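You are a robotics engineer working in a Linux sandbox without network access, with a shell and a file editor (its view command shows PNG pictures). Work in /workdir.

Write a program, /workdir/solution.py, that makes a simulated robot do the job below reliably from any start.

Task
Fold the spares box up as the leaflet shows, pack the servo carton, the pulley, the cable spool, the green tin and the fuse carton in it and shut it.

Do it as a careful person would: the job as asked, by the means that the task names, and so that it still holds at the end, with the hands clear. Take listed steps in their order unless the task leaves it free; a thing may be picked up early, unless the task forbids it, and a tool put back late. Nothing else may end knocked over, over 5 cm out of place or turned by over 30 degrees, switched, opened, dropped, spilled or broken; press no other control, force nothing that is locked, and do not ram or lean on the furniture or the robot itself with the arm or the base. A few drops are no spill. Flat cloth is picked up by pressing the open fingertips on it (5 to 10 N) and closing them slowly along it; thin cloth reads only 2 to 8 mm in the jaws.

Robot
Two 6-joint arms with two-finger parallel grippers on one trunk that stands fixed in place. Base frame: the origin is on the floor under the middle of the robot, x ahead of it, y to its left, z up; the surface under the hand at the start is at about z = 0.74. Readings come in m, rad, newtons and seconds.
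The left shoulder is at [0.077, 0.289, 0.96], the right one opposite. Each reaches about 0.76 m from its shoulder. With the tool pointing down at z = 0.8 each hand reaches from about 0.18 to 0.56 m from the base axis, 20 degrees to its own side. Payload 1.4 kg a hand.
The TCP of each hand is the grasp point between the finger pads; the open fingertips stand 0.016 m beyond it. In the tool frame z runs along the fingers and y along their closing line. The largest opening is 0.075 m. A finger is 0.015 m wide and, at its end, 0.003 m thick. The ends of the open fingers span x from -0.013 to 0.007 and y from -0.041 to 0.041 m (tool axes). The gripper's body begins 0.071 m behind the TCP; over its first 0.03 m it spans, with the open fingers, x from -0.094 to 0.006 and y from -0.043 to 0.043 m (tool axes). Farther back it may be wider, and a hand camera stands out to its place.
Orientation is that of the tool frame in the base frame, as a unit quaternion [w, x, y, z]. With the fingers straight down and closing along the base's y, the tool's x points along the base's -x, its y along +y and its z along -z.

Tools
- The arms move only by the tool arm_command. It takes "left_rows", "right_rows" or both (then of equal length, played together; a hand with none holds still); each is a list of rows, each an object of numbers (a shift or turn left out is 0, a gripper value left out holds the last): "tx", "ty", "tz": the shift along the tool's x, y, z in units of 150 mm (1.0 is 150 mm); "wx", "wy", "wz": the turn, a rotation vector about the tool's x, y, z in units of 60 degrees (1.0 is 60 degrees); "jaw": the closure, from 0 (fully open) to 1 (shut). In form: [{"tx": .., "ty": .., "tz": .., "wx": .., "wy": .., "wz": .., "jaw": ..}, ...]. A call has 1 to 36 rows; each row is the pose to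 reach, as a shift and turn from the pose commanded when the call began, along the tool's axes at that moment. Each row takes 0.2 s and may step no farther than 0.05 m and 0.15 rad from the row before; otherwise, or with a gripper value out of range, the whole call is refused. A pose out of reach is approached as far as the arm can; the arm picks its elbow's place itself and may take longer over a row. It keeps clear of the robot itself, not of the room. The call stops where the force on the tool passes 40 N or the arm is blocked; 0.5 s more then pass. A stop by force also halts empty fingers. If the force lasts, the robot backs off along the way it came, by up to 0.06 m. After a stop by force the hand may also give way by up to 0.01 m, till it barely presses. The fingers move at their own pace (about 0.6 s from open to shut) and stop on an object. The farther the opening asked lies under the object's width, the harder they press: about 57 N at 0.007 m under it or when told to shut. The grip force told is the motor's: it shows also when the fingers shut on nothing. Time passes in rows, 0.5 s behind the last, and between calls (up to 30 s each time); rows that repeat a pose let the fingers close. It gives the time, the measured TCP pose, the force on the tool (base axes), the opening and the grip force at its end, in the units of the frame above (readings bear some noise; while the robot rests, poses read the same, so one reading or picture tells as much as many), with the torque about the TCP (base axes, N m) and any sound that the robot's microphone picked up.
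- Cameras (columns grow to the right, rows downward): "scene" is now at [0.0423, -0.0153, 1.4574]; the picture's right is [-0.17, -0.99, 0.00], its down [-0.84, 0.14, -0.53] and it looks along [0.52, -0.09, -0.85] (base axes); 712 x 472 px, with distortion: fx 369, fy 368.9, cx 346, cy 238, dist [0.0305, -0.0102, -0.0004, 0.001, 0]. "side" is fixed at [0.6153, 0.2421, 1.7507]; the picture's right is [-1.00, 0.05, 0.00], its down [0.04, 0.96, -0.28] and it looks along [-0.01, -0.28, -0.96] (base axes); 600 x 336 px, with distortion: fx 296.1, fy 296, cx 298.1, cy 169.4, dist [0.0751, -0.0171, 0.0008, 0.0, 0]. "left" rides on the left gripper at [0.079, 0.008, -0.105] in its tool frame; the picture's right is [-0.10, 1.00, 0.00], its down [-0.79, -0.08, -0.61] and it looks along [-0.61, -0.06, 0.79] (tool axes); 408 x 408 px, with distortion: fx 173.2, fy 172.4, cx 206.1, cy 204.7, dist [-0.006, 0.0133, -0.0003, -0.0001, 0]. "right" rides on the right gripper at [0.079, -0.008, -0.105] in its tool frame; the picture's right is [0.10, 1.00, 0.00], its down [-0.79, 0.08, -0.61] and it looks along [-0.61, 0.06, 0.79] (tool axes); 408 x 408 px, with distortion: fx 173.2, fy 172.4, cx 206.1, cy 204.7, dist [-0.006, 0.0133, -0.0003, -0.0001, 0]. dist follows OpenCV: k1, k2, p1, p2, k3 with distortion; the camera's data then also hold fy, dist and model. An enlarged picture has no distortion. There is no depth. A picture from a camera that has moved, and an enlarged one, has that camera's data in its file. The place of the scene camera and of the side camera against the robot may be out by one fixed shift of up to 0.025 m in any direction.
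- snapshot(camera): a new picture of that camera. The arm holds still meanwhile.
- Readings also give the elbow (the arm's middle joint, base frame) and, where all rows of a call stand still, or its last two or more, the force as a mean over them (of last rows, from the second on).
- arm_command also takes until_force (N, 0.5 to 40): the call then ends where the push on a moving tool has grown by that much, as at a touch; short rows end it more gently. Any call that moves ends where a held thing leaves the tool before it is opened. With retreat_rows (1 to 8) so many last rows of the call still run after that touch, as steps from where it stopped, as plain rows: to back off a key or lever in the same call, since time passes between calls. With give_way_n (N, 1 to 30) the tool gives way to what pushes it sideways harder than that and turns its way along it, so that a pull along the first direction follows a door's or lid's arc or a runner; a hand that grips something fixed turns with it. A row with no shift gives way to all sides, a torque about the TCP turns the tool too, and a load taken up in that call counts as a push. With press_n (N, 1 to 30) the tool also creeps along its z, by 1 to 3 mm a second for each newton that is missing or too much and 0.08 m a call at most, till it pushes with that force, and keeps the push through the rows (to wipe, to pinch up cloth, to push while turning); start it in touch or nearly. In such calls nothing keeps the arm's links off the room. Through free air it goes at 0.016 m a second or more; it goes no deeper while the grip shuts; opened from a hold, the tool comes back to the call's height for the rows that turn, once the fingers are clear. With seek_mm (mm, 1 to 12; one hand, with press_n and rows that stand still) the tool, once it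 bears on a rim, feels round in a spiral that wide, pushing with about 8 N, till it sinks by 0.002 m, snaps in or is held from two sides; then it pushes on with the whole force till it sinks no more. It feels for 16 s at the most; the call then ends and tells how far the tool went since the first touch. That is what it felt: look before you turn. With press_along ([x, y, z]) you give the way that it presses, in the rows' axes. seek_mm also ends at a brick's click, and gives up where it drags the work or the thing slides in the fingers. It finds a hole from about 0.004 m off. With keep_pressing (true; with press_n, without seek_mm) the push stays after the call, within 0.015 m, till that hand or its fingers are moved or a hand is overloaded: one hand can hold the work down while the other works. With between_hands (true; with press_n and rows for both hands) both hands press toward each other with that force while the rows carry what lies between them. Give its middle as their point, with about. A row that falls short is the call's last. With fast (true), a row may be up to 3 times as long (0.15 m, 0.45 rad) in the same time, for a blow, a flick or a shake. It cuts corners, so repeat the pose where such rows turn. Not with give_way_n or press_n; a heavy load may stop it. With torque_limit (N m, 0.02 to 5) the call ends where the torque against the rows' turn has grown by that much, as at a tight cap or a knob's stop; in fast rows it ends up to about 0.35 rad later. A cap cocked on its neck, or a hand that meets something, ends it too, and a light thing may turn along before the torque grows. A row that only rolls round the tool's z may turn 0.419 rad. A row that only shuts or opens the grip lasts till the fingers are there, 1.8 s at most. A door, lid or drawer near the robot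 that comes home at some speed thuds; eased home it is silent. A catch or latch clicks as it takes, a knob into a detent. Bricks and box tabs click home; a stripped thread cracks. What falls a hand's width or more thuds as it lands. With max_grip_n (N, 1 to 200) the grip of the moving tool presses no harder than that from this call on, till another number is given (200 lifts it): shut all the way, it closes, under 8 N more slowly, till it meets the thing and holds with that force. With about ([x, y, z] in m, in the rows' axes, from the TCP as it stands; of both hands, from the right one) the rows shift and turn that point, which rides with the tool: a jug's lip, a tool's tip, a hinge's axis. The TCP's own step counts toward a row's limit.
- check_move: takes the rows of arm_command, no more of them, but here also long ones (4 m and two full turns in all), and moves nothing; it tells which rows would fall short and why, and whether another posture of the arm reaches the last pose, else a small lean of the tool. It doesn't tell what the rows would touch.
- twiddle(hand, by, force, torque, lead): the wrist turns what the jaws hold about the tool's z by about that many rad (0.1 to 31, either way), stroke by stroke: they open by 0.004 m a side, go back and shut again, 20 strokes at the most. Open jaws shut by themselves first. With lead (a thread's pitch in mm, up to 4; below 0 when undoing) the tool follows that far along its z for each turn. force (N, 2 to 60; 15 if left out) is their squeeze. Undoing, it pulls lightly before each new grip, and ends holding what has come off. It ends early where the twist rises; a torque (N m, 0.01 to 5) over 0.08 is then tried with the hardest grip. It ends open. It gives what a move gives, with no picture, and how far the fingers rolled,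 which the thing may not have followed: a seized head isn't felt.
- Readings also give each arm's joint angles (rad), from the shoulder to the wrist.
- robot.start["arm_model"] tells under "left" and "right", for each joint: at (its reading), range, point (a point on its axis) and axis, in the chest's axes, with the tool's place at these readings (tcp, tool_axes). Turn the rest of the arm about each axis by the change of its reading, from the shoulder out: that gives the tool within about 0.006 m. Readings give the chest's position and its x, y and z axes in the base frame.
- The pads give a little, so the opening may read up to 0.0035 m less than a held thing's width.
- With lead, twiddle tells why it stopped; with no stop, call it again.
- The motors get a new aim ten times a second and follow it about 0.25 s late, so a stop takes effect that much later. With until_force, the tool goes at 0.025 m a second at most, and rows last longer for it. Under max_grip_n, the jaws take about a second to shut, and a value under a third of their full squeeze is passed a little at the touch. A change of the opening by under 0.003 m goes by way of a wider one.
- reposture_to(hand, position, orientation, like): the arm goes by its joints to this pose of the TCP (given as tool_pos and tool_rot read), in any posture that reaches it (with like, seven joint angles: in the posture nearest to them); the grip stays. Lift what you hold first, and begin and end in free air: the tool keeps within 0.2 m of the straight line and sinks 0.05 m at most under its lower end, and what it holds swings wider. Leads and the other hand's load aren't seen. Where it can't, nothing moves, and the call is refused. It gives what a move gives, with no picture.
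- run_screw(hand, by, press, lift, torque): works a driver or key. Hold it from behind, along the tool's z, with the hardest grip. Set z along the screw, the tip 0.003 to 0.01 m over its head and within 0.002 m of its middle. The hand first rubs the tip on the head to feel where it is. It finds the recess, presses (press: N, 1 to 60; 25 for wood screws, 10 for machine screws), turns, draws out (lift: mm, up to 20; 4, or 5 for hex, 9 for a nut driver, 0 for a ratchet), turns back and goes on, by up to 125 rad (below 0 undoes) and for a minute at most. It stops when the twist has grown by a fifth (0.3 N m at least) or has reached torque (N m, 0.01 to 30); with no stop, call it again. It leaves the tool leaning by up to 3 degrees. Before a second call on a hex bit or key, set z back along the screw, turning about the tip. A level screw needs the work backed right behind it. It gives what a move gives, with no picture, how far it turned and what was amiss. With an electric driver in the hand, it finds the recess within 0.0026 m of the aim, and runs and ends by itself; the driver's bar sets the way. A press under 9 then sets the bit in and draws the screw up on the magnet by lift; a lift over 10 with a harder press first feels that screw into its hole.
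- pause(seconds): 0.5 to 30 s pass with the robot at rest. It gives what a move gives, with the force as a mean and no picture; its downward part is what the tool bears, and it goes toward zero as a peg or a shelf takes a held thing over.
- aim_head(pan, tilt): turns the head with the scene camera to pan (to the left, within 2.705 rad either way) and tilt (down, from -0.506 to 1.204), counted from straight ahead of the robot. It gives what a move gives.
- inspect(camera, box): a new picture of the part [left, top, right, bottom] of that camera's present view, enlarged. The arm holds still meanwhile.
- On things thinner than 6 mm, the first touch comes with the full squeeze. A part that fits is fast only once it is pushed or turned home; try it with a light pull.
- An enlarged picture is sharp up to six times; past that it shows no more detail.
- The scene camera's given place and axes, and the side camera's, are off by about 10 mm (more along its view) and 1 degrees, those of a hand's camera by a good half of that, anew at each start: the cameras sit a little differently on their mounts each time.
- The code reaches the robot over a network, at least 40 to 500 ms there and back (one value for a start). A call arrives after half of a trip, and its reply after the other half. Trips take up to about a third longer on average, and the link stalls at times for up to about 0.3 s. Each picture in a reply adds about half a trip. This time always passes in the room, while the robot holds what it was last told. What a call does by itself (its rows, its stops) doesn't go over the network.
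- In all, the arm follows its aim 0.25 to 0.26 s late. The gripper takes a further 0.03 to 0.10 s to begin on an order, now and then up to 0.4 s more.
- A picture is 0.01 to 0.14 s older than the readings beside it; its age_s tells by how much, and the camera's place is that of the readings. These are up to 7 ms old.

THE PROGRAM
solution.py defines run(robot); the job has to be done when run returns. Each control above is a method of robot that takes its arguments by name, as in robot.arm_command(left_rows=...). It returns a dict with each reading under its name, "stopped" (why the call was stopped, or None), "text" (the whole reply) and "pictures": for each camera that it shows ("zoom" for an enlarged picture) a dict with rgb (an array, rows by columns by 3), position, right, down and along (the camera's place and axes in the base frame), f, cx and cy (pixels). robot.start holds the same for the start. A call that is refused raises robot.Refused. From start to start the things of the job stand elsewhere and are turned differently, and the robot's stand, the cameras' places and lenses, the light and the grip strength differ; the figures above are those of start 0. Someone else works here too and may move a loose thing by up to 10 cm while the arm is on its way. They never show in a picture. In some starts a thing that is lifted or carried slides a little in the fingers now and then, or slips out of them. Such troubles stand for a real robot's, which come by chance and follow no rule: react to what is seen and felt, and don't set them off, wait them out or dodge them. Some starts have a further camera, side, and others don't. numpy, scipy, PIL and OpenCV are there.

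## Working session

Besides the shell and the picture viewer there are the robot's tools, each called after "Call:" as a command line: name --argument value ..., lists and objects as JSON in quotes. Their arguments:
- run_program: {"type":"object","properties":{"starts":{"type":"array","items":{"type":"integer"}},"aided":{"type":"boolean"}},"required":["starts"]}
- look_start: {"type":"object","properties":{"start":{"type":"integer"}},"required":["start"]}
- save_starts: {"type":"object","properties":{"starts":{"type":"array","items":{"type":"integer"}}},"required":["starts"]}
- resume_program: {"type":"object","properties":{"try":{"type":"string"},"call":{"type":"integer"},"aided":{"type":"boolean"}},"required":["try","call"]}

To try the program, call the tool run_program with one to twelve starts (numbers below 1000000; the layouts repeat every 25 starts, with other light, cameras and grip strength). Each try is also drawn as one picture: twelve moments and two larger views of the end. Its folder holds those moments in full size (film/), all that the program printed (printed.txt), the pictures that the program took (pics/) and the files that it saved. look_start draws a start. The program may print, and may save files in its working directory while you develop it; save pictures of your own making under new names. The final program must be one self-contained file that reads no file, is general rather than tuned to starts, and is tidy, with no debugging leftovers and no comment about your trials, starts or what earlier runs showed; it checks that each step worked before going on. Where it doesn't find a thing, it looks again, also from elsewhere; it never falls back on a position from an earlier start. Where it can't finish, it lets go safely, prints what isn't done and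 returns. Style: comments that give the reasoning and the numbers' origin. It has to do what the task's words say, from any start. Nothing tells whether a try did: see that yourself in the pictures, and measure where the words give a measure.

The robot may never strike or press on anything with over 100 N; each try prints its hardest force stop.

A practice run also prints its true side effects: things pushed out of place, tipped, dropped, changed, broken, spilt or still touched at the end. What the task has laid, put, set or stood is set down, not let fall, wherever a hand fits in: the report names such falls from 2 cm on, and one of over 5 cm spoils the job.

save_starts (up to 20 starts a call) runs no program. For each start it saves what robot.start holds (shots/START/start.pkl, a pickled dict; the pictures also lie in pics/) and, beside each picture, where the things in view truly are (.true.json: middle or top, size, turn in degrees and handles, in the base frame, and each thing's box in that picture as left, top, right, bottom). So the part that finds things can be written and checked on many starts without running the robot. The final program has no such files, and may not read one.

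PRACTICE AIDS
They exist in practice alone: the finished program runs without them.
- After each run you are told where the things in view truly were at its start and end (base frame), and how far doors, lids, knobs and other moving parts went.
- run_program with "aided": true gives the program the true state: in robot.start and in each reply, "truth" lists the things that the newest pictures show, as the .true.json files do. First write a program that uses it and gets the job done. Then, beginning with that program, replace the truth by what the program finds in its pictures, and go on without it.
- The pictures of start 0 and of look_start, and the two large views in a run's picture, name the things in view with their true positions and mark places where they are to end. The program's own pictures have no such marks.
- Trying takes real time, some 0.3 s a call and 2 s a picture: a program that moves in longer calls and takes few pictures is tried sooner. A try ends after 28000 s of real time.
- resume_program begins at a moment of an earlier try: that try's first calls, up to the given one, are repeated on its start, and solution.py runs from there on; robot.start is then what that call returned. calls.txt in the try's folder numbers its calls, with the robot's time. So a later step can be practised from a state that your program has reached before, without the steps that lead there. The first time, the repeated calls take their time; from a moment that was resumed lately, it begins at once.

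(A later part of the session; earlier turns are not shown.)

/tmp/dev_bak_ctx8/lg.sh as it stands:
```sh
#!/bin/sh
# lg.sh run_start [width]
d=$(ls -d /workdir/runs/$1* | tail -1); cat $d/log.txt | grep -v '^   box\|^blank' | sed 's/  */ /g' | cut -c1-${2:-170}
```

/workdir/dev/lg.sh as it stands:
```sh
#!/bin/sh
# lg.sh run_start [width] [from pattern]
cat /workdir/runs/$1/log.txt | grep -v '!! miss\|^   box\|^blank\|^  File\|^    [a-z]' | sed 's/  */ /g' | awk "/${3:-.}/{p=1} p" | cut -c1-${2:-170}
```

```bash
cd /workdir/dev; ls; ./lg.sh 079_start247 150 '^== lid' | head -120
```

```text
a.png
b.png
base.py
cal1.py
cal2.py
cal3.py
cal4.pkl
cal4.py
cal5.py
counter.txt
d0.py
dbg.py
e1.py
e2.py
e3.py
e4.py
e5.py
e6.py
e7.py
e8.py
ed.py
exp1.py
exp2.py
geo.py
head.txt
kin.py
lg.sh
lib.py
lib_old.py
m0.png
m1.png
m18.png
m9.png
mk.sh
mm.py
mont.py
o1
o2
old
p1_geom.py
p2_box.py
p3_rig.py
p4_cal.py
p4_room.py
p5_plan.py
p6_fold.py
p6_lid.py
p6_things.py
p7_job.py
p8_pack.py
p9_run.py
pc.py
rect.png
rect.py
s3.py
s5.py
sim2.py
sim4.py
sm.sh
summ.py
t1.py
t10.py
t11.py
t12.py
t13.py
t14.py
t15.py
t16.py
t17.py
t18.py
t19.py
t2.py
t20.py
t21.py
t22.py
t23.py
t24.py
t25.py
t26.py
t27.py
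t28.py
t29.py
t3.py
t30.py
t31.py
t32.py
t33.py
t34.py
t35.py
t36.py
t37.py
t4.py
t5.py
t6.py
t7.py
t8.py
t9.py
t_ik.py
tidy.py
top.py
unused.py
vis0.py
== lid right 21 cost 1.8 [(np.float64(2.2), 0)] t 1385
shut (0 -9 5) (-0 -5 -9) (-5 7 5) (0 5 -8) {'back': 33, 'lid': 0, 'flap': 60}
 fit left 206 0.78 b43(1) lw98(1)
584 swing at(270 62) lag(-3 -0 3) F(1 -1) box(-16 -6 1 0) l-0.8 hinge(109 26) f60.9 at(230 101) tip(228 136) r-39 gap33.9 
== VARIANT 39
586 swing at(240 97) lag(-1 3 3) F(1 -1) box(-16 -6 1 0) l0.5 hinge(103 32) f60.9 at(207 131) tip(198 165) r-40 gap19.1 
588 swing at(201 127) lag(-1 3 3) F(1 -1) box(-16 -6 1 0) l2.9 hinge(96 39) f60.9 at(168 162) tip(151 193) r-45 gap8.6 
590 swing at(155 129) lag(-1 2 -0) F(2 0) box(-16 -6 1 0) l5.6 hinge(87 44) f60.8 at(125 181) tip(100 206) r-55 gap-18.4 
592 swing at(114 118) lag(0 3 -3) F(1 0) box(-16 -6 1 0) b83.6 l6.8 hinge(76 46) f60.8 at(75 189) tip(44 206) r-72 gap-44.4 
594 swing at(95 108) lag(0 1 -2) F(2 1) box(-16 -6 1 0) b90.6 l9.6 hinge(70 46) f60.8 at(45 187) tip(12 199) r-76 gap-59.6 
596 swing at(80 97) lag(0 0 -3) F(2 2) box(-16 -6 1 0) b90.6 l22.1 hinge(70 46) f60.8 at(15 178) tip(-20 182) r-76 gap-75.7 
600 swing at(63 87) lag(0 1 -2) F(1 2) box(-16 -6 1 0) b90.6 l37.7 hinge(70 46) 
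602 swing at(56 62) lag(1 10 -7) F(-1 4) box(-16 -6 1 0) b90.6 l56.3 hinge(71 46) f60.8 at(-49 125) tip(-80 108) r-62 gap-110.8 
FAILED TEST bw=91 l=56 rbe=92 box (339 -63 741 -180 0)
 fit right 865 0.97 b48(1) f66(1) rw94(1) lw98(1) l34(1)
 fit right 871 0.97 rbe90(7) b48(1) f66(1) rw94(1) lw98(1) l34(1)
== lid right 17 cost 3.6 [(np.float64(1.2), 0)] t 1448
shut (-3 -8 5) (-0 -5 -9) (9 -5 -2) (-1 1 -10) {'back': 48, 'lid': 34, 'flap': 66}
 fit left 728 1.0 lbe86(2) b46(1) lw94(1) l32(1)
621 swing at(181 115) lag(-1 -1 3) F(1 -0) box(-14 -2 1 0) l30.6 hinge(104 35) f61.7 at(131 176) tip(102 197) r-73 gap-21.7 
623 swing at(158 112) lag(-2 4 1) F(1 -1) box(-14 -2 1 0) l30.7 hinge(104 36) f61.7 at(128 177) tip(100 199) r-60 gap-34.0 
625 swing at(143 108) lag(-1 4 -1) F(0 0) box(-14 -2 1 0) b54.4 l32.9 hinge(101 38) f61.5 at(107 181) tip(76 199) r-64 gap-45.3 
627 swing at(129 107) lag(-1 5 -3) F(1 0) box(-14 -2 1 0) b59.8 l34.4 hinge(97 40) f61.5 at(87 183) tip(55 198) r-75 gap-52.5 
629 swing at(117 104) lag(-0 4 -2) F(1 0) box(-14 -2 1 0) b64.9 l35.3 hinge(94 42) f61.5 at(68 183) tip(34 195) r-77 gap-60.5 
632 swing at(133 46) lag(1 1 -1) F(0 0) box(-14 -2 1 0) b61.8 l34.7 hinge(96 41) 
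635 swing at(115 47) lag(-0 1 0) F(1 0) box(-13 -3 1 0) b75.5 l34.6 hinge(85 45) 
638 swing at(96 45) lag(-0 1 -1) F(3 0) box(-13 -4 1 0) b90.6 l38.1 hinge(73 46) 
640 swing at(91 44) lag(-0 -8 5) F(5 2) box(-13 -5 1 0) b90.6 l50.2 hinge(71 46) f61.1 at(-40 137) tip(-73 124) r-89 gap-140.6 
642 swing at(79 45) lag(-2 -15 11) F(6 2) box(-12 -14 1 0) b90.8 l55.7 hinge(62 46) f61.1 at(-57 125) tip(-89 109) r-89 gap-137.7 
644 swing at(63 48) lag(-1 -16 10) F(5 3) box(-12 -15 2 0) b91.0 l65.7 hinge(61 46) f61.0 at(-72 103) tip(-99 81) r-74 gap-132.1 
646 lower 66 0 at(61 49) lag(-2 -13 9) F(4 2) box(-12 -15 2 0) b91.0 l65.2 hinge(60 46) f61.0 at(-71 104) tip(-99 83) r-75 gap-127.6 
652 ready at(48 56) lag(-2 -0 1) F(2 0) box(-10 -33 2 0) b90.3 l52.3 hinge(45 46) f65.5 at(-70 133) tip(-101 117) r-73 gap-126.1 
657 settled at(44 60) lag(2 3 -2) F(7 6) box(-16 -51 1 0) b73.9 l57.4 hinge(38 45) f133.0 at(-56 152) tip(-60 117) r82 gap-115.8 
659 sink 0 0.9 at(40 55) lag(1 7 -18) F(10 16) box(-15 -52 1 0) b77.2 l55.5 hinge(35 45) f139.0 at(-62 151) tip(-61 116) r104 gap-102.4 
661 sink 1 6.6 at(40 52) lag(1 8 -16) F(9 15) box(-15 -52 1 0) b76.3 l60.1 hinge(35 45) f135.6 at(-68 144) tip(-66 109) r100 gap-107.6 
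663 sink 2 7.4 at(39 52) lag(-0 8 -15) F(9 18) box(-15 -52 1 0) b76.4 l60.5 hinge(35 45) f135.4 at(-69 143) tip(-67 108) r100 gap-108.2 
665 sink 3 7.8 at(39 52) lag(-0 9 -15) F(7 17) box(-15 -52 1 0) b76.7 l60.6 hinge(35 45) f134.4 at(-70 142) tip(-68 107) r99 gap-109.0 
667 sink 4 8.2 at(38 51) lag(-0 9 -15) F(7 17) box(-14 -52 1 0) b77.1 l60.6 hinge(35 45) f133.4 at(-71 141) tip(-71 106) r92 gap-114.7 
669 sink 5 10.1 at(38 51) lag(-0 10 -15) F(6 16) box(-14 -52 1 0) b77.5 l60.8 hinge(34 45) f130.3 at(-72 141) tip(-74 106) r86 gap-120.0 
671 sink 6 11.2 at(37 51) lag(-0 10 -14) F(6 15) box(-14 -52 1 0) b77.8 l61.0 hinge(34 45) f127.8 at(-73 140) tip(-75 105) r85 gap-120.4 
673 sink 7 13.1 at(37 50) lag(-0 11 -14) F(5 16) box(-14 -52 1 0) b78.2 l61.3 hinge(34 45) f125.0 at(-75 138) tip(-79 103) r77 gap-126.4 
676 off at(48 55) lag(0 -0 2) F(-0 2) box(-14 -52 1 0) b75.4 l57.9 hinge(36 45) f90.4 at(-62 149) tip(-88 125) r-19 gap-149.1 
681 ready at(50 56) lag(-3 -2 1) F(1 -0) box(-11 -54 0 0) b79.7 l45.4 hinge(31 46) f78.7 at(-51 163) tip(-83 148) r-48 gap-144.8 
686 settled at(47 58) lag(0 0 -1) F(0 1) box(-9 -84 3 0) b62.7 l40.3 hinge(14 41) f71.5 at(-18 181) tip(-53 185) r-83 gap-117.6 
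688 sink 0 12.1 at(59 23) lag(-7 -12 13) F(-1 0) box(-9 -84 3 0) b62.6 l40.4 hinge(14 41) f71.5 at(-18 181) tip(-54 183) r-90 gap-156.2 
691 off at(60 23) lag(-8 -12 14) F(0 -0) box(-9 -84 3 0) b61.9 l42.0 hinge(14 41) f72.9 at(-20 180) tip(-56 182) r-93 gap-155.8 
695 lower 91 0 at(61 19) lag(-8 -14 10) F(1 4) box(-9 -85 3 0) b48.7 l33.8 hinge(22 35) 
699 left at(60 94) lag(-1 -3 5) F(1 -0) box(-10 -86 4 0) b54.9 l32.6 hinge(17 38) f72.9 at(24 181) tip(-10 193) r-67 gap-72.2 
 fit left 517 0.86 lbe87(2) b45(1) lw91(4) l37(1)
FAILED the lid does not stay shut lf=73 l=33 bw=50 box (331 60 741 -175 0)
 fit left 799 0.94 lbe87(4) rbe88(2) b49(1) rw95(1) lw97(0) l34(1)
 fit left 802 0.95 lbe84(6) rbe86(2) b49(1) rw95(1) lw97(0) l33(1)
place (360 -60 160) (21) evals 8 cost 37405681
 fit left 278 0.88 rbe86(4) b42(2) l44(2)
714 holds at(-113 0 24) lag(1 -0 -2) w1.9 F(-0 0 1) 
715 slid 6/7 at(-125 121 23) lag(-2 3 -1) w1.9 F(1 -1 0) box (354 -32 742 170 0) 
 fit left 144 0.99
 fit left 233 0.81 lbe96(4) b48(1) rw93(3) lw89(3) l32(2)
723 holds at(110 -30 24) lag(1 -0 -2) w2.1 F(-0 0 -0) 
724 slid 1/1 at(80 -33 24) lag(-1 -1 -2) w2.1 F(1 -1 0) box (375 -50 742 161 0) 
 fit left 260 0.93 lbe96(3) b48(1) rw94(2) lw93(4) l34(3)
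== lid right 21 cost 1.8 [(np.float64(0.9), 0)] t 1588
shut (0 -9 5) (-0 -5 -9) (7 -7 -3) (-2 2 -10) {'back': 49, 'lid': 34, 'flap': 66}
 fit left 675 0.99 lbe95(2) b49(1) lw95(2) l34(1)
735 swing at(170 115) lag(-0 -0 0) F(0 -0) box(-13 -10 1 0) l32.6 hinge(96 35) f72.9 at(117 177) tip(85 192) r-77 gap-36.0 
737 swing at(155 111) lag(-0 0 0) F(0 1) box(-13 -10 1 0) l32.6 hinge(96 35) f72.9 at(117 177) tip(85 192) r-65 gap-45.8 
739 swing at(139 108) lag(1 4 -3) F(1 0) box(-13 -10 1 0) b53.7 l34.5 hinge(93 38) f72.9 at(97 181) tip(64 193) r-66 gap-57.1 
741 swing at(127 107) lag(0 4 -3) F(1 -0) box(-13 -10 1 0) b57.6 l36.3 hinge(91 40) f72.9 at(80 182) tip(46 190) r-65 gap-65.7 
743 swing at(117 104) lag(0 4 -2) F(2 1) box(-13 -10 1 0) b61.3 l38.1 hinge(87 41) f72.9 at(64 182) tip(29 188) r-68 gap-70.7 
746 swing at(134 47) lag(2 2 -3) F(1 1) box(-12 -10 1 0) b56.2 l37.0 hinge(92 39) 
749 swing at(114 49) lag(1 2 -2) F(2 1) box(-12 -10 1 0) b72.4 l37.6 hinge(80 44) 
752 swing at(93 47) lag(1 5 -4) F(2 2) box(-12 -10 1 0) b89.8 l41.4 hinge(66 46) 
754 swing at(90 46) lag(0 -6 3) F(4 2) box(-13 -10 1 0) b90.6 l50.8 hinge(65 46) f72.9 at(-46 136) tip(-74 115) r-57 gap-157.3 
756 swing at(76 49) lag(-2 -10 6) F(4 1) box(-11 -14 -0 0) b90.6 l59.1 hinge(62 46) f72.9 at(-62 119) tip(-87 94) r-49 gap-151.2 
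758 swing at(54 52) lag(-2 -9 7) F(3 2) box(-11 -15 -0 0) b90.6 l68.4 hinge(61 46) f72.9 at(-73 98) tip(-94 70) r-42 gap-133.2 
760 lower 66 0 at(54 52) lag(-2 -9 7) F(3 2) box(-11 -15 -0 0) b90.6 l68.3 hinge(61 46) f72.9 at(-73 98) tip(-94 70) r-40 gap-133.6 
766 ready at(44 58) lag(-1 1 0) F(1 0) box(-11 -28 1 0) b90.6 l58.7 hinge(48 46) f72.9 at(-75 119) tip(-101 95) r-46 gap-130.8 
771 settled at(41 62) lag(3 4 -4) F(6 6) box(-14 -39 3 0) b80.6 l62.8 hinge(44 46) f123.1 at(-71 131) tip(-73 96) r65 gap-119.5 
773 sink 0 6.2 at(38 55) lag(2 7 -19) F(11 16) box(-14 -39 3 0) b82.4 l65.0 hinge(43 46) f117.0 at(-77 123) tip(-81 88) r54 gap-126.5 
775 sink 1 9.4 at(36 52) lag(1 9 -16) F(8 15) box(-14 -39 3 0) b83.2 l67.6 hinge(43 46) f113.3 at(-82 116) tip(-85 81) r57 gap-126.5 
777 sink 2 10.8 at(36 50) lag(0 10 -14) F(9 19) box(-14 -39 3 0) b83.4 l68.5 hinge(42 46) f112.0 at(-83 114) tip(-87 79) r53 gap-128.8 
779 sink 3 11.6 at(35 50) lag(0 10 -14) F(6 16) box(-13 -39 3 0) b83.6 l69.2 hinge(42 46) f111.1 at(-84 112) tip(-88 77) r51 gap-129.4 
781 sink 4 11.6 at(35 50) lag(0 10 -13) F(7 16) box(-13 -39 3 0) b83.6 l69.3 hinge(42 46) f111.0 at(-84 111) tip(-88 76) r50 gap-129.5 
783 sink 5 11.5 at(35 50) lag(0 10 -13) F(7 16) box(-13 -39 3 0) b83.7 l69.4 hinge(42 46) f111.0 at(-84 111) tip(-88 76) r50 gap-129.4 
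785 sink 6 11.6 at(35 49) lag(0 10 -13) F(6 16) box(-13 -39 3 0) b83.7 l69.5 hinge(42 46) f111.0 at(-85 111) tip(-87 76) r57 gap-127.5 
787 sink 7 11.8 at(35 49) lag(0 10 -13) F(6 15) box(-13 -39 3 0) b83.8 l69.7 hinge(42 46) f111.0 at(-85 110) tip(-89 75) r49 gap-130.1 
789 sink 8 11.3 at(35 49) lag(0 11 -13) F(6 16) box(-13 -39 3 0) b83.9 l70.2 hinge(42 46) f111.0 at(-86 109) tip(-89 74) r53 gap-128.8 
791 sink 9 11.5 at(34 49) lag(0 11 -12) F(6 14) box(-13 -39 3 0) b83.9 l70.5 hinge(42 46) f110.4 at(-86 108) tip(-90 73) r45 gap-131.1 
794 off at(47 56) lag(-1 -1 2) F(-0 2) box(-13 -38 3 0) b82.4 l64.9 hinge(45 46) f84.3 at(-76 123) tip(-98 96) r-26 gap-141.5 
799 ready at(47 57) lag(0 -2 1) F(1 2) box(-13 -38 3 0) b82.7 l64.3 hinge(45 46) f78.6 at(-76 124) tip(-100 98) r-37 gap-139.6 
803 settled at(45 60) lag(0 1 -2) F(8 6) box(-13 -41 3 0) b82.1 l59.5 hinge(41 46) f124.1 at(-70 135) tip(-73 100) r68 gap-124.3 
805 sink 0 6.7 at(42 53) lag(-1 3 -17) F(12 14) box(-13 -41 3 0) b82.2 l63.8 hinge(41 46) f117.6 at(-78 126) tip(-80 91) r66 gap-128.7 
807 sink 1 8.3 at(41 51) lag(-1 4 -15) F(10 19) box(-13 -41 3 0) b82.5 l65.1 hinge(41 46) f116.1 at(-80 123) tip(-84 88) r58 gap-133.3 
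809 sink 2 9.8 at(41 50) lag(-2 5 -14) F(11 18) box(-13 -41 3 0) b82.8 l66.2 hinge(41 46) f114.6 at(-82 120) tip(-86 85) r58 gap-133.5 
811 sink 3 10.6 at(40 50) lag(-2 5 -13) F(9 17) box(-13 -41 3 0) b83.0 l66.9 hinge(40 46) f113.7 at(-83 118) tip(-87 83) r56 gap-133.9 
813 sink 4 11.6 at(40 49) lag(-2 6 -13) F(9 16) box(-13 -41 3 0) b83.2 l67.7 hinge(40 46) f112.6 at(-84 116) tip(-88 81) r54 gap-134.7 
815 sink 5 11.9 at(40 49) lag(-2 6 -13) F(7 16) box(-13 -41 3 0) b83.3 l67.8 hinge(40 46) f112.4 at(-84 115) tip(-88 80) r52 gap-134.9 
817 sink 6 12.2 at(39 49) lag(-2 6 -12) F(8 16) box(-13 -41 3 0) b83.4 l68.1 hinge(40 46) f112.1 at(-85 114) tip(-89 79) r51 gap-135.5 
820 off at(47 55) lag(-2 -2 3) F(0 1) box(-13 -41 3 0) b82.3 l64.5 hinge(41 46) f87.7 at(-79 124) tip(-99 95) r-17 gap-146.8 
825 ready at(48 57) lag(-1 -2 1) F(1 0) box(-13 -41 3 0) b83.0 l60.9 hinge(40 46) f78.6 at(-74 130) tip(-101 107) r-44 gap-139.7 
830 settled at(46 60) lag(1 -0 -2) F(8 5) box(-14 -50 3 0) b76.4 l60.4 hinge(37 45) f124.1 at(-67 143) tip(-73 108) r63 gap-129.5 
832 sink 0 2.3 at(43 54) lag(0 3 -18) F(12 17) box(-14 -50 3 0) b78.0 l61.2 hinge(36 45) f122.9 at(-72 139) tip(-77 104) r71 gap-128.6 
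834 sink 1 3.2 at(40 52) lag(-1 5 -16) F(13 17) box(-14 -50 3 0) b79.4 l62.0 hinge(34 46) f123.2 at(-76 135) tip(-81 100) r69 gap-129.9 
836 sink 2 5.0 at(40 51) lag(-1 6 -15) F(15 20) box(-14 -50 3 0) b80.0 l62.4 hinge(34 46) f122.2 at(-79 133) tip(-82 98) r70 gap-130.2 
838 sink 3 6.1 at(39 51) lag(-1 6 -15) F(10 18) box(-14 -50 3 0) b80.4 l62.9 hinge(34 46) f121.2 at(-81 131) tip(-85 96) r66 gap-132.5 
840 sink 4 7.2 at(38 50) lag(-1 7 -14) F(10 17) box(-14 -50 3 0) b81.0 l63.3 hinge(33 46) f120.4 at(-83 129) tip(-85 94) r74 gap-128.8 
842 sink 5 7.5 at(38 50) lag(-1 8 -14) F(10 16) box(-14 -50 3 0) b81.2 l63.4 hinge(33 46) f120.0 at(-83 129) tip(-87 94) r65 gap-133.4 
844 sink 6 8.3 at(37 50) lag(-1 8 -14) F(9 17) box(-14 -50 3 0) b81.4 l63.5 hinge(33 46) f119.7 at(-84 128) tip(-88 93) r64 gap-134.0 
846 sink 7 9.2 at(37 50) lag(-1 9 -13) F(8 15) box(-14 -50 3 0) b81.8 l64.2 hinge(33 46) f118.9 at(-86 126) tip(-88 91) r71 gap-130.5 
848 sink 8 10.4 at(36 49) lag(-2 9 -13) F(8 15) box(-14 -50 3 0) b82.1 l64.5 hinge(32 46) f118.4 at(-87 125) tip(-89 90) r71 gap-131.1 
850 sink 9 11.1 at(36 49) lag(-1 10 -13) F(7 15) box(-14 -50 3 0) b82.5 l65.1 hinge(32 46) f116.8 at(-88 123) tip(-92 88) r60 gap-135.8 
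853 off at(47 54) lag(-2 -2 5) F(-1 -0) box(-14 -50 3 0) b80.1 l62.3 hinge(34 46) f97.8 at(-78 133) tip(-96 103) r4 gap-153.2 
FAILED the lid's flap would not go in bw=80 lf=79 l=62 rbe=89 box (390 -14 741 163 0)
 fit left 613 0.83 lbe86(3) rbe83(3) b49(1) rw92(1) lw94(1) l42(1)
 fit left 703 0.96 lbe83(3) rbe80(4) b47(1) rw91(1) lw92(1) l44(1)
place (360 -100 -20) (20) evals 85 cost 2882
 fit left 298 0.93 lbe90(4) b50(1) rw92(2) lw88(3) l39(2)
871 holds at(111 -29 23) lag(0 -1 -1) w1.8 F(-0 -1 0) rlw=91 bw=50 l=40 box (392 -5 742 163 0) 
872 slid 4/21 at(104 34 23) lag(-1 -0 -1) w1.8 F(-1 -1 -1) box (387 -55 741 171 0) 
 fit left 251 0.9 lbe91(4) b48(1) rw93(1) lw88(5) l41(3)
```

```bash
cd /workdir/dev; wc -l p*.py; cat p6_lid.py
```

```text
   243 p1_geom.py
   278 p2_box.py
   221 p3_rig.py
   153 p4_cal.py
   179 p4_room.py
   408 p5_plan.py
   358 p6_fold.py
   111 p6_lid.py
   178 p6_things.py
   642 p7_job.py
   296 p8_pack.py
    13 p9_run.py
     8 pc.py
  3088 total


# A lid that stands further over than this has its flap in already, and only needs pressing home.
AJAR = 166


class LidHands:
    """The two hands at the lid. The box floats between them, so each push by one is met by the other."""

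    def __init__(self, rig, box, rear, rear_turn, front_turn):
        self.rig, self.box, self.rear, self.front = rig, box, rear, other(rear)
        self.rear_turn, self.front_turn = rear_turn, front_turn

    def behind(self, row):
        return rear_key(self.rear_turn, *row).within(self.box)

    def before(self, y, z, push=0.0):
        return front_key(self.front_turn, y, z, push).within(self.box)

    def stop(self, gap=0.0, push=0.0):
        return stop_key(self.front_turn, gap, push).within(self.box)

    def both(self, *pairs, **options):
        if self.rig.play(dict(zip((self.rear, self.front), zip(*pairs))), hold=1, **options):
            raise Failed('a hand was stopped at the lid')

    def lower(self, lid, push, press):
        """Presses the lid down to an angle, harder and harder. Tells whether it got there."""
        for more in (0, 2.5, 5):
            self.both((self.behind(corner_row(lid, push, press + more)), self.rig[self.front].key), step=3)
            lidlog(self.j, self.rear, f'lower {lid} {more}')
            if self.height() < 2.5:
                return True
        return False

    def height(self):
        """How far the lid holds the rear hand up."""
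        return (self.rig[self.rear].at - self.rig[self.rear].key.T)[2, 3]

    def span(self):
        return self.box[:3, 1] @ (self.rig[self.rear].at - self.rig[self.front].at)[:3, 3]

    def sink(self, height):
        """Presses the lid down while the finger on the flap gives way. Tells whether the flap went in.

        The lid's edge swings 9 mm forwards as it comes down and would jam on a finger that stayed put. Once
        the finger is 12 mm back, the flap's edge is over the front wall and can no longer go in.
        """
        start = self.span()
        for k in range(10):
            self.both((self.behind(corner_row(84, 6, min(6.5 + 2.5 * k, 11.5))), self.before(-61 - 2.5 * k, max(height - 2 * k, 52), 6)), step=3)
            lidlog(self.j, self.rear, f'sink {k} {self.span() - start:.1f}')
            if self.height() < 4 or self.span() > start + 12:
                break
        return self.height() < 4

    def swing(self, back, lid):
        """Brings the lid over from where it rests, with its wings inside the side walls."""
        rig, rows = self.rig, swing_rows(back, lid)
        first = self.behind(rows[0])
        start = Key(pose(12 * self.box[:3, 1]) @ first.T, first.jaw)
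        self.both((start.raised(50), self.stop(12).raised(40)), (start, self.stop(12)), (start, self.stop(3)), step=12)
        rig.settle(self.rear, self.front, within=2.5)
        for row in rows:
            # The table's friction takes the first 1.5 N of the push.
            self.both((self.behind(row), self.stop(0, max(0, -row[3] - 1.5))), step=10)
            lidlog(self.j, self.rear, 'swing')
            if TEST_abort(self, row): raise Failed('TEST')
            if rig[self.rear].lag > 24:
                raise Failed('the hand is caught on the lid')
        if not self.lower(poise(lid), 2.5, 2.5):
            raise Failed("the lid's wings would not go in")

    def tuck(self, lid):
        """Bends the flap upright just over the front wall, and lowers the lid till the flap is a third of the way in."""
        rig, hold = self.rig, self.behind(corner_row(lid, 0, 2.5))
        self.both((hold, self.stop(20)))
        for height in (57, 60, 54):
            self.both((hold, self.before(-100, 36)), (hold, self.before(-100, height + 2)), step=8)
            rig.settle(self.rear, self.front)
            lidlog(self.j, self.rear, 'ready')
            # The flap's crease takes 4.5 N mm a degree, which makes 6 N at its edge once it is upright.
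            self.both(*[(self.behind(corner_row(lid, push, 2.5)), self.before(y, height, push)) for y, push in ((-85, 0), (-72, 3.5), (-61, 6))], step=4)
            rig.settle(self.rear, self.front, within=2)
            lidlog(self.j, self.rear, 'settled')
            entered = self.sink(height)
            for arm in rig.arms.values():
                arm.trim = np.zeros(6)
            self.both((self.behind(corner_row(84, 0, 5)) if entered else hold, self.before(-90, height + 2)), step=6)
            lidlog(self.j, self.rear, 'off')
            if entered:
                rig.move(self.front, self.before(-100, 110), hold=1)
                return
        raise Failed("the lid's flap would not go in")

    def back_off(self):
        """Draws the front hand out from under the flap, which it would bend straight if it rose there."""
        arm = self.rig[self.front]
        arm.trim, y = np.zeros(6), apply(inverse(self.box), arm.at[:3, 3])[1]
        self.rig.move(self.front, Key(pose(min(0, -115 - y) * self.box[:3, 1]) @ arm.at, 0), step=8, hold=1)

    def press_home(self):
        rig, home = self.rig, self.behind(corner_row(91, 0, 0))
        clear = Key(pose(10 * self.box[:3, 1]) @ home.T, home.jaw)
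        if rig[self.rear].at[2, 3] > TABLE_Z + 70:
            rig.move(self.rear, clear.raised(70), clear.raised(25), step=10)
        self.lower(91, 0, 5)
        # The longer the creases are held, the less they spring.
        rig.pause(SET)
        rig.move(self.rear, home, clear.raised(12), clear.raised(70), step=5, hold=1)
        lidlog(self.j, self.rear, 'left')
```

```bash
cd /workdir/dev; ./lg.sh 079_start247 150 '^== lid' | tail -n +121 | grep -v ' sink \| swing ' | head -50; tail -45 ../runs/079_start247/calls.txt | cut -c1-170
```

```text
 fit left 244 0.89 lbe90(4) b47(1) rw92(1) lw88(5) l41(3)
880 holds at(112 -30 22) lag(-0 0 -0) w2.3 F(-0 0 1) box (385 -54 741 171 0) 
881 slid 1/17 at(118 -10 23) lag(1 -0 -1) w2.3 F(-1 1 0) box (382 -55 742 180 0) 
 fit left 242 0.84 lbe88(4) b45(1) rw93(1) lw87(5) l41(3)
 fit left 242 0.91 rbe84(4) b44(2) lw91(5) l41(3)
889 holds at(-112 -29 25) lag(0 -1 -3) w2.1 F(-1 1 1) llw=94 
890 slid 8/16 at(11 -78 27) lag(7 1 -5) w2.1 F(-0 -1 2) box (377 -93 743 -100 1) 
 fit left 271 0.95 rbe84(3) b44(1) l41(3)
 fit right 368 0.94 lbe95(3) b47(1) rw90(4) lw88(2) l41(1)
899 holds at(109 -26 25) lag(2 -4 -3) w2.0 F(0 -0 2) bw=45 box (377 -90 741 -100 0) 
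900 slid 8/8 at(54 99 24) lag(1 -3 -2) w2.0 F(-2 3 1) bw=42 box (374 -105 741 -21 0) 
 fit right 527 0.94 lbe90(2) b40(1) lw84(3) l38(1)
== lid left 20 cost 1.8 [(np.float64(1.0), 0)] t 1797
shut (0 9 -5) (-0 -5 -9) (7 7 0) (-2 2 -10) {'back': 49, 'lid': 42, 'flap': 66}
 fit right 724 0.99 lbe85(4) rbe86(3) b39(1) rw86(2) l41(1)
935 lower 66 0 at(51 51) lag(2 -6 7) F(2 1) box(11 6 0 0) b90.6 l70.9 hinge(82 46) f78.2 at(-54 92) tip(-71 61) r-13 gap-116.8 
941 ready at(45 58) lag(1 0 -0) F(0 0) box(11 -4 0 0) b90.6 l62.6 hinge(72 46) f78.2 at(-55 111) tip(-77 83) r-20 gap-115.8 
946 settled at(38 63) lag(1 7 -5) F(1 5) box(11 -9 1 0) b83.1 l67.5 hinge(73 46) f115.4 at(-52 116) tip(-54 81) r50 gap-96.5 
969 off at(44 52) lag(2 2 6) F(-1 1) box(10 -6 1 0) b84.9 l75.2 hinge(74 46) f78.6 at(-61 95) tip(-79 65) r-16 gap-115.9 
974 ready at(47 57) lag(2 -1 1) F(1 2) box(10 -6 1 0) b84.5 l70.1 hinge(75 46) f78.5 at(-55 107) tip(-77 79) r-23 gap-115.6 
979 settled at(42 61) lag(0 3 -2) F(2 3) box(12 -8 1 0) b83.4 l68.5 hinge(74 46) f117.0 at(-52 113) tip(-54 78) r49 gap-100.7 
1002 off at(45 47) lag(5 0 12) F(-1 1) box(10 -6 1 0) b85.7 l79.6 hinge(73 46) f87.7 at(-65 83) tip(-75 49) r4 gap-120.1 
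1007 ready at(46 58) lag(1 -1 1) F(0 0) box(10 -7 1 0) b85.9 l68.1 hinge(73 46) f78.6 at(-55 109) tip(-78 82) r-26 gap-115.2 
1012 settled at(41 62) lag(-0 5 -4) F(2 3) box(10 -7 2 0) b83.3 l67.9 hinge(75 46) f115.2 at(-50 115) tip(-53 80) r47 gap-98.8 
1035 off at(44 47) lag(3 2 11) F(-1 0) box(9 -7 2 0) b85.7 l79.6 hinge(73 46) f87.7 at(-65 83) tip(-74 49) r6 gap-118.4 
FAILED the lid's flap would not go in bw=86 lf=88 l=80 box (368 -117 741 -19 0)
FAILED the left arm cannot reach [ 226. 287. 1530.] l=55 lf=78 bw=66 box (367 -119 741 -18 0)
FAILED the left arm cannot reach [ 226. 287. 1528.] 
FAILED the left arm cannot reach [ 228. 286. 1527.] 
FAILED the left arm cannot reach [ 226. 287. 1527.] 
miss [3. 5.2 7.6 9.6]
 tray (430 270 100)
== draw left 25 (-5 -35) 8
1062 rim at(-42 270 6) lag(-2 -1 -1) w3.6 F(-1 0 2) bw=51 l=47 
1064 drawn at(-20 241 6) lag(-1 -1 -1) w3.6 F(1 2 2) 
 tray (425 240 108)
CRASH 305, in go
 step=40.0, turn=7.5, hold=1):
<run_path>.Failed: the left arm cannot reach [ 226. 287. 1527.]

1027 1902.2 s arm_command
1028 1902.3 s inspect
1029 1903.3 s arm_command
1030 1903.4 s inspect
1031 1904.4 s arm_command
1032 1904.5 s inspect
1033 1906.0 s arm_command
1034 1906.1 s inspect
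1035 1906.2 s inspect
1036 1907.6 s arm_command
1037 1908.8 s arm_command
1038 1911.4 s arm_command
1039 1912.5 s arm_command
1040 1915.1 s arm_command
1041 1917.0 s arm_command
1042 1918.0 s arm_command
1043 1919.2 s arm_command
1044 1921.0 s arm_command
1045 1922.2 s arm_command
1046 1924.1 s arm_command
1047 1925.1 s arm_command
1048 1926.2 s arm_command
1049 1928.1 s arm_command
1050 1929.1 s arm_command
1051 1930.3 s arm_command
1052 1934.2 s arm_command
1053 1942.7 s arm_command
1054 1944.3 s arm_command
1055 1944.3 s snapshot
1056 1950.3 s arm_command
1057 1951.5 s arm_command
1058 1952.5 s arm_command
1059 1953.5 s arm_command
1060 1954.5 s arm_command
1061 1956.2 s arm_command
1062 1958.2 s arm_command
1063 1959.8 s arm_command
1064 1960.8 s arm_command
1065 1961.5 s arm_command
1066 1963.9 s arm_command
1067 1969.5 s arm_command
1068 1969.6 s snapshot
1069 1971.0 s arm_command
1070 1972.2 s arm_command
1071 1977.0 s arm_command
```

```bash
cd /workdir/dev; cat p3_rig.py
```

```text
# ---------------------------------------------------------------- moving

def from_quaternion(w, x, y, z):
    v = np.array([x, y, z]) * math.copysign(1.0, w)
    s = np.linalg.norm(v)
    return from_rotvec(v / max(s, 1e-9) * 2 * math.atan2(s, abs(w)))


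def to_quaternion(R):
    w = to_rotvec(R)
    angle = np.linalg.norm(w)
    return [math.cos(angle / 2), *map(float, w / max(angle, 1e-9) * math.sin(angle / 2))]


def fractions(legs, mm, deg):
    """Equal parts that cut every leg (a pair of poses) into steps no longer than these."""
    steps = [gap(a, b) for a, b in legs]
    n = max(1, *(math.ceil(max(np.linalg.norm(d[:3]) / mm, math.degrees(np.linalg.norm(d[3:])) / deg) - 1e-3) for d in steps))
    return np.arange(1, n + 1) / n


class Key:
    """A state of a hand: its true tool pose, its opening, and the force (N) and torque (N mm, about
    the tool's origin) that it is to put on the work, in base axes."""

    def __init__(self, T, jaw=None, force=(0, 0, 0), torque=(0, 0, 0), at=None):
        self.T, self.jaw = T, jaw
        self.load = np.r_[force, np.add(torque, 0 if at is None else cross(at - T[:3, 3], force))].astype(float)

    def with_jaw(self, jaw):
        return Key(self.T, jaw, self.load[:3], self.load[3:])

    def within(self, frame):
        """This key, given in a frame, in the base frame."""
        return Key(frame @ self.T, self.jaw, frame[:3, :3] @ self.load[:3], frame[:3, :3] @ self.load[3:])

    def raised(self, mm):
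        """The same pose higher up, and without its load."""
        return Key(pose(UP * mm) @ self.T, self.jaw)

    def towards(self, other, s):
        load = self.load + s * (other.load - self.load)
        return Key(blend(self.T, other.T, s), self.jaw + s * (other.jaw - self.jaw), load[:3], load[3:])


class Arm:
    """One arm's state. 'key' is what was last asked of it and 'sent' the pose that the controller
    holds for that. The joints are springs, so a load is asked for by sending each joint that much
    further; 'trim' is a further joint offset that makes up for friction. 'load' holds the corners
    of a thing in the fingers, in the tool's frame."""

    STIFFNESS = np.array([80.0, 80.0, 80.0, 10.0, 10.0, 10.0]) * 1000

    def __init__(self, hand, start):
        self.hand = hand
        self.read(start)
        self.model = ArmModel(hand, inverse(self.told) @ Picture(start['pictures'][hand]).told)
        self.sent, self.trim, self.key = self.told, np.zeros(6), Key(self.at, self.width)
        self.adrift, self.load = False, None

    def read(self, reply):
        h = self.hand
        self.told = pose(np.array(reply[h + '_tool_pos']) * 1000, from_quaternion(*reply[h + '_tool_rot'])) @ pose(TIP)
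        # The pose is given with more digits than the joint angles are.
        self.q = joints_for(h, self.told)
        self.force = np.array(reply.get(h + '_mean force', reply[h + '_ft_force']))
        self.torque = np.array(reply[h + '_wrist_torque']) * 1000
        self.width = reply[h + '_grip_width'] * 1000

    @property
    def at(self):
        return self.model.tool(self.q)

    @property
    def camera(self):
        return self.at @ self.model.lens()

    @property
    def lag(self):
        return float(np.linalg.norm((self.key.T - self.at)[:3, 3]))

    @classmethod
    def spring(cls, hand, q, force, torque):
        """How much further the joints have to be sent to bear a load."""
        T, p, a = chain(hand, q)
        return (a * (cross(T[..., None, :3, 3] - p, force[..., None, :]) + torque[..., None, :])).sum(-1) / cls.STIFFNESS

    @property
    def astray(self):
        """Whether the controller has dropped the pose that it was sent, which it may do without a word:
        a hand that bears nothing is then much further from that pose than friction would leave it."""
        off = np.linalg.norm((self.sent - self.told)[:3, 3])
        if not self.key.load.any() and np.linalg.norm(self.force) < 7: MISS.append(off)
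        return not self.key.load.any() and np.linalg.norm(self.force) < 7 and off > 35

    def order(self, key):
        """The pose to send for a key."""
        q = self.model.readings_for(key.T)
        q = q + self.trim + self.spring(self.hand, q, key.load[:3], key.load[3:])
        if min(slack(q), slack(self.model.joints_for(key.T))) < -0.03:
            raise Failed(f'the {self.hand} arm cannot reach {np.round(key.T[:3, 3])}')
        return chain(self.hand, q)[0]


class Rig:
    """The robot, moved in true (calibrated) coordinates."""

    def __init__(self, robot):
        self.robot = robot
        self.arms = {hand: Arm(hand, robot.start) for hand in SIDE}
        self.reply, self.clicks, self.casts = robot.start, 0, {}

    def __getitem__(self, hand):
        return self.arms[hand]

    def take(self, reply):
        self.reply = reply
        self.clicks += sum(line.count('click') for line in reply['text'].splitlines() if line.startswith('heard'))
        for arm in self.arms.values():
            arm.read(reply)
        return reply['stopped']

    def pause(self, seconds=0.5):
        self.take(self.robot.pause(seconds=seconds))

    def picture(self, camera):
        """A new picture. Its camera's colour cast is taken from the picture that has shown it best so far."""
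        picture = Picture(self.robot.snapshot(camera=camera)['pictures'][camera])
        self.casts[camera] = max(self.casts.get(camera, (0, 0)), picture.find_cast())
        picture.cast = self.casts[camera][1]
        return picture

    def zoom(self, camera, box):
        return Picture(self.robot.inspect(camera=camera, box=[int(v) for v in box])['pictures']['zoom'])

    def play(self, paths, step=20.0, turn=7.0, hold=0, **options):
        """Runs the hands through their lists of keys or poses (hand -> list, equally long) together.

        Each leg is cut into rows of at most step mm and turn degrees, and within the controller's
        own limit for a row (50 mm, 0.15 rad). Returns why it stopped, or None.
        """
        rows = {h: [(self[h].sent, self[h].key)] for h in paths}
        for keys in zip(*paths.values()):
            keys = [k if isinstance(k, Key) else Key(k) for k in keys]
            legs = {h: (rows[h][-1][1], k.with_jaw(rows[h][-1][1].jaw if k.jaw is None else k.jaw)) for h, k in zip(paths, keys)}
            for s in fractions([(a.T, b.T) for a, b in legs.values()], step, turn):
                goals = {h: a.towards(b, s) for h, (a, b) in legs.items()}
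                ends = {h: (rows[h][-1][0], self[h].order(key)) for h, key in goals.items()}
                for part in fractions(ends.values(), 46.0, 8.4):
                    for h, (a, b) in ends.items():
                        rows[h].append((blend(a, b, part), goals[h]))
        stopped = self.send({h: r[1:] + r[-1:] * hold for h, r in rows.items()}, **options)
        astray = [h for h in paths if hold and not stopped and self[h].astray]
        for arm in map(self.arms.get, astray):
            log('   !! astray', CALLS[0], arm.hand, ints((arm.sent - arm.told)[:3, 3]), ints(arm.force))
            arm.sent, arm.trim, arm.key, arm.adrift = arm.told, np.zeros(6), Key(arm.at, arm.key.jaw), True
        return self.play({h: [rows[h][-1][1]] for h in astray}) if astray else stopped

    def send(self, rows, **options):
        for i in range(0, len(next(iter(rows.values()))), 36):
            part, args = {h: r[i:i + 36] for h, r in rows.items()}, {}
            for h, r in part.items():
                tcp = pose(-TIP)
                steps = [np.r_[gap(self[h].sent @ tcp, T @ tcp) / np.repeat([150.0, math.pi / 3], 3), np.clip(1 - key.jaw / 75, 0, 1)]
                         for T, key in r]
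                args[h + '_rows'] = [dict(zip(('tx', 'ty', 'tz', 'wx', 'wy', 'wz', 'jaw'), map(float, s))) for s in steps]
            try:
                stopped = self.take(self.robot.arm_command(**args, **options))
            except self.robot.Refused as refusal:
                raise Failed(f'a move was refused ({refusal})') from None
            if stopped:
                # After a stop the controller holds both hands about where they are.
                idle = {h: [arm.key] for h, arm in self.arms.items() if h not in rows and arm.key.load.any()}
                for arm in self.arms.values():
                    arm.sent, arm.trim, arm.key = arm.told, np.zeros(6), Key(arm.at, arm.key.jaw)
                    arm.adrift = True
                # Card that gives way in the fingers is reported as a lost thing; the move then just goes on.
                lost = re.search(r'row (\d+).*left the tool', stopped)
                if not lost or any(self[h].load is not None for h in rows) or (idle and self.play(idle, hold=1)):
                    return stopped
                for h, r in part.items():
                    self[h].key.jaw = r[int(lost[1]) - 1][1].jaw
                return self.play({h: [key for _, key in r[i + int(lost[1]) - 1:]] for h, r in rows.items()}, **options)
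            # A row that falls short ends the call, and the controller then holds a pose somewhere near it.
            short = re.search(r'out of reach[^:]*: row (\d+)', self.reply['text'])
            for h, r in part.items():
                self[h].sent, self[h].key = r[int(short[1]) - 1 if short else -1]
                self[h].adrift |= bool(short)
            if short:
                return 'out of reach'
        return None

    def move(self, hand, *keys, **options):
        return self.play({hand: keys}, **options)

    def settle(self, *hands, within=1.5):
        """Makes up for the joints' friction, which leaves a free hand up to 10 mm short of its key."""
        for _ in range(3):
            short = [self[hand] for hand in hands if self[hand].lag >= within]
            for arm in short:
                arm.trim += np.clip(arm.model.readings_for(arm.key.T) - arm.q, -0.04, 0.04)
            if not short or self.play({arm.hand: [arm.key] for arm in short}, hold=1):
                break

    def grip(self, hand, jaw, rows=3, **options):
        return self.send({hand: [(self[hand].sent, self[hand].key.with_jaw(jaw))] * rows}, **options)

    def jump(self, hand, T):
        """Goes by the joints to a pose in free air; the controller's pose is known exactly after it."""
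        arm = self[hand]
        arm.trim, key = np.zeros(6), Key(T, arm.key.jaw)
        sent = arm.order(key)
        try:
            stopped = self.take(self.robot.reposture_to(hand=hand, position=[float(v) / 1000 for v in apply(sent, -TIP)],
                                                        orientation=to_quaternion(sent[:3, :3])))
        except self.robot.Refused:
            return 'refused'
        arm.sent, arm.key = (arm.told, Key(arm.at, key.jaw)) if stopped else (sent, key)
        arm.adrift = bool(stopped)
        return stopped
```

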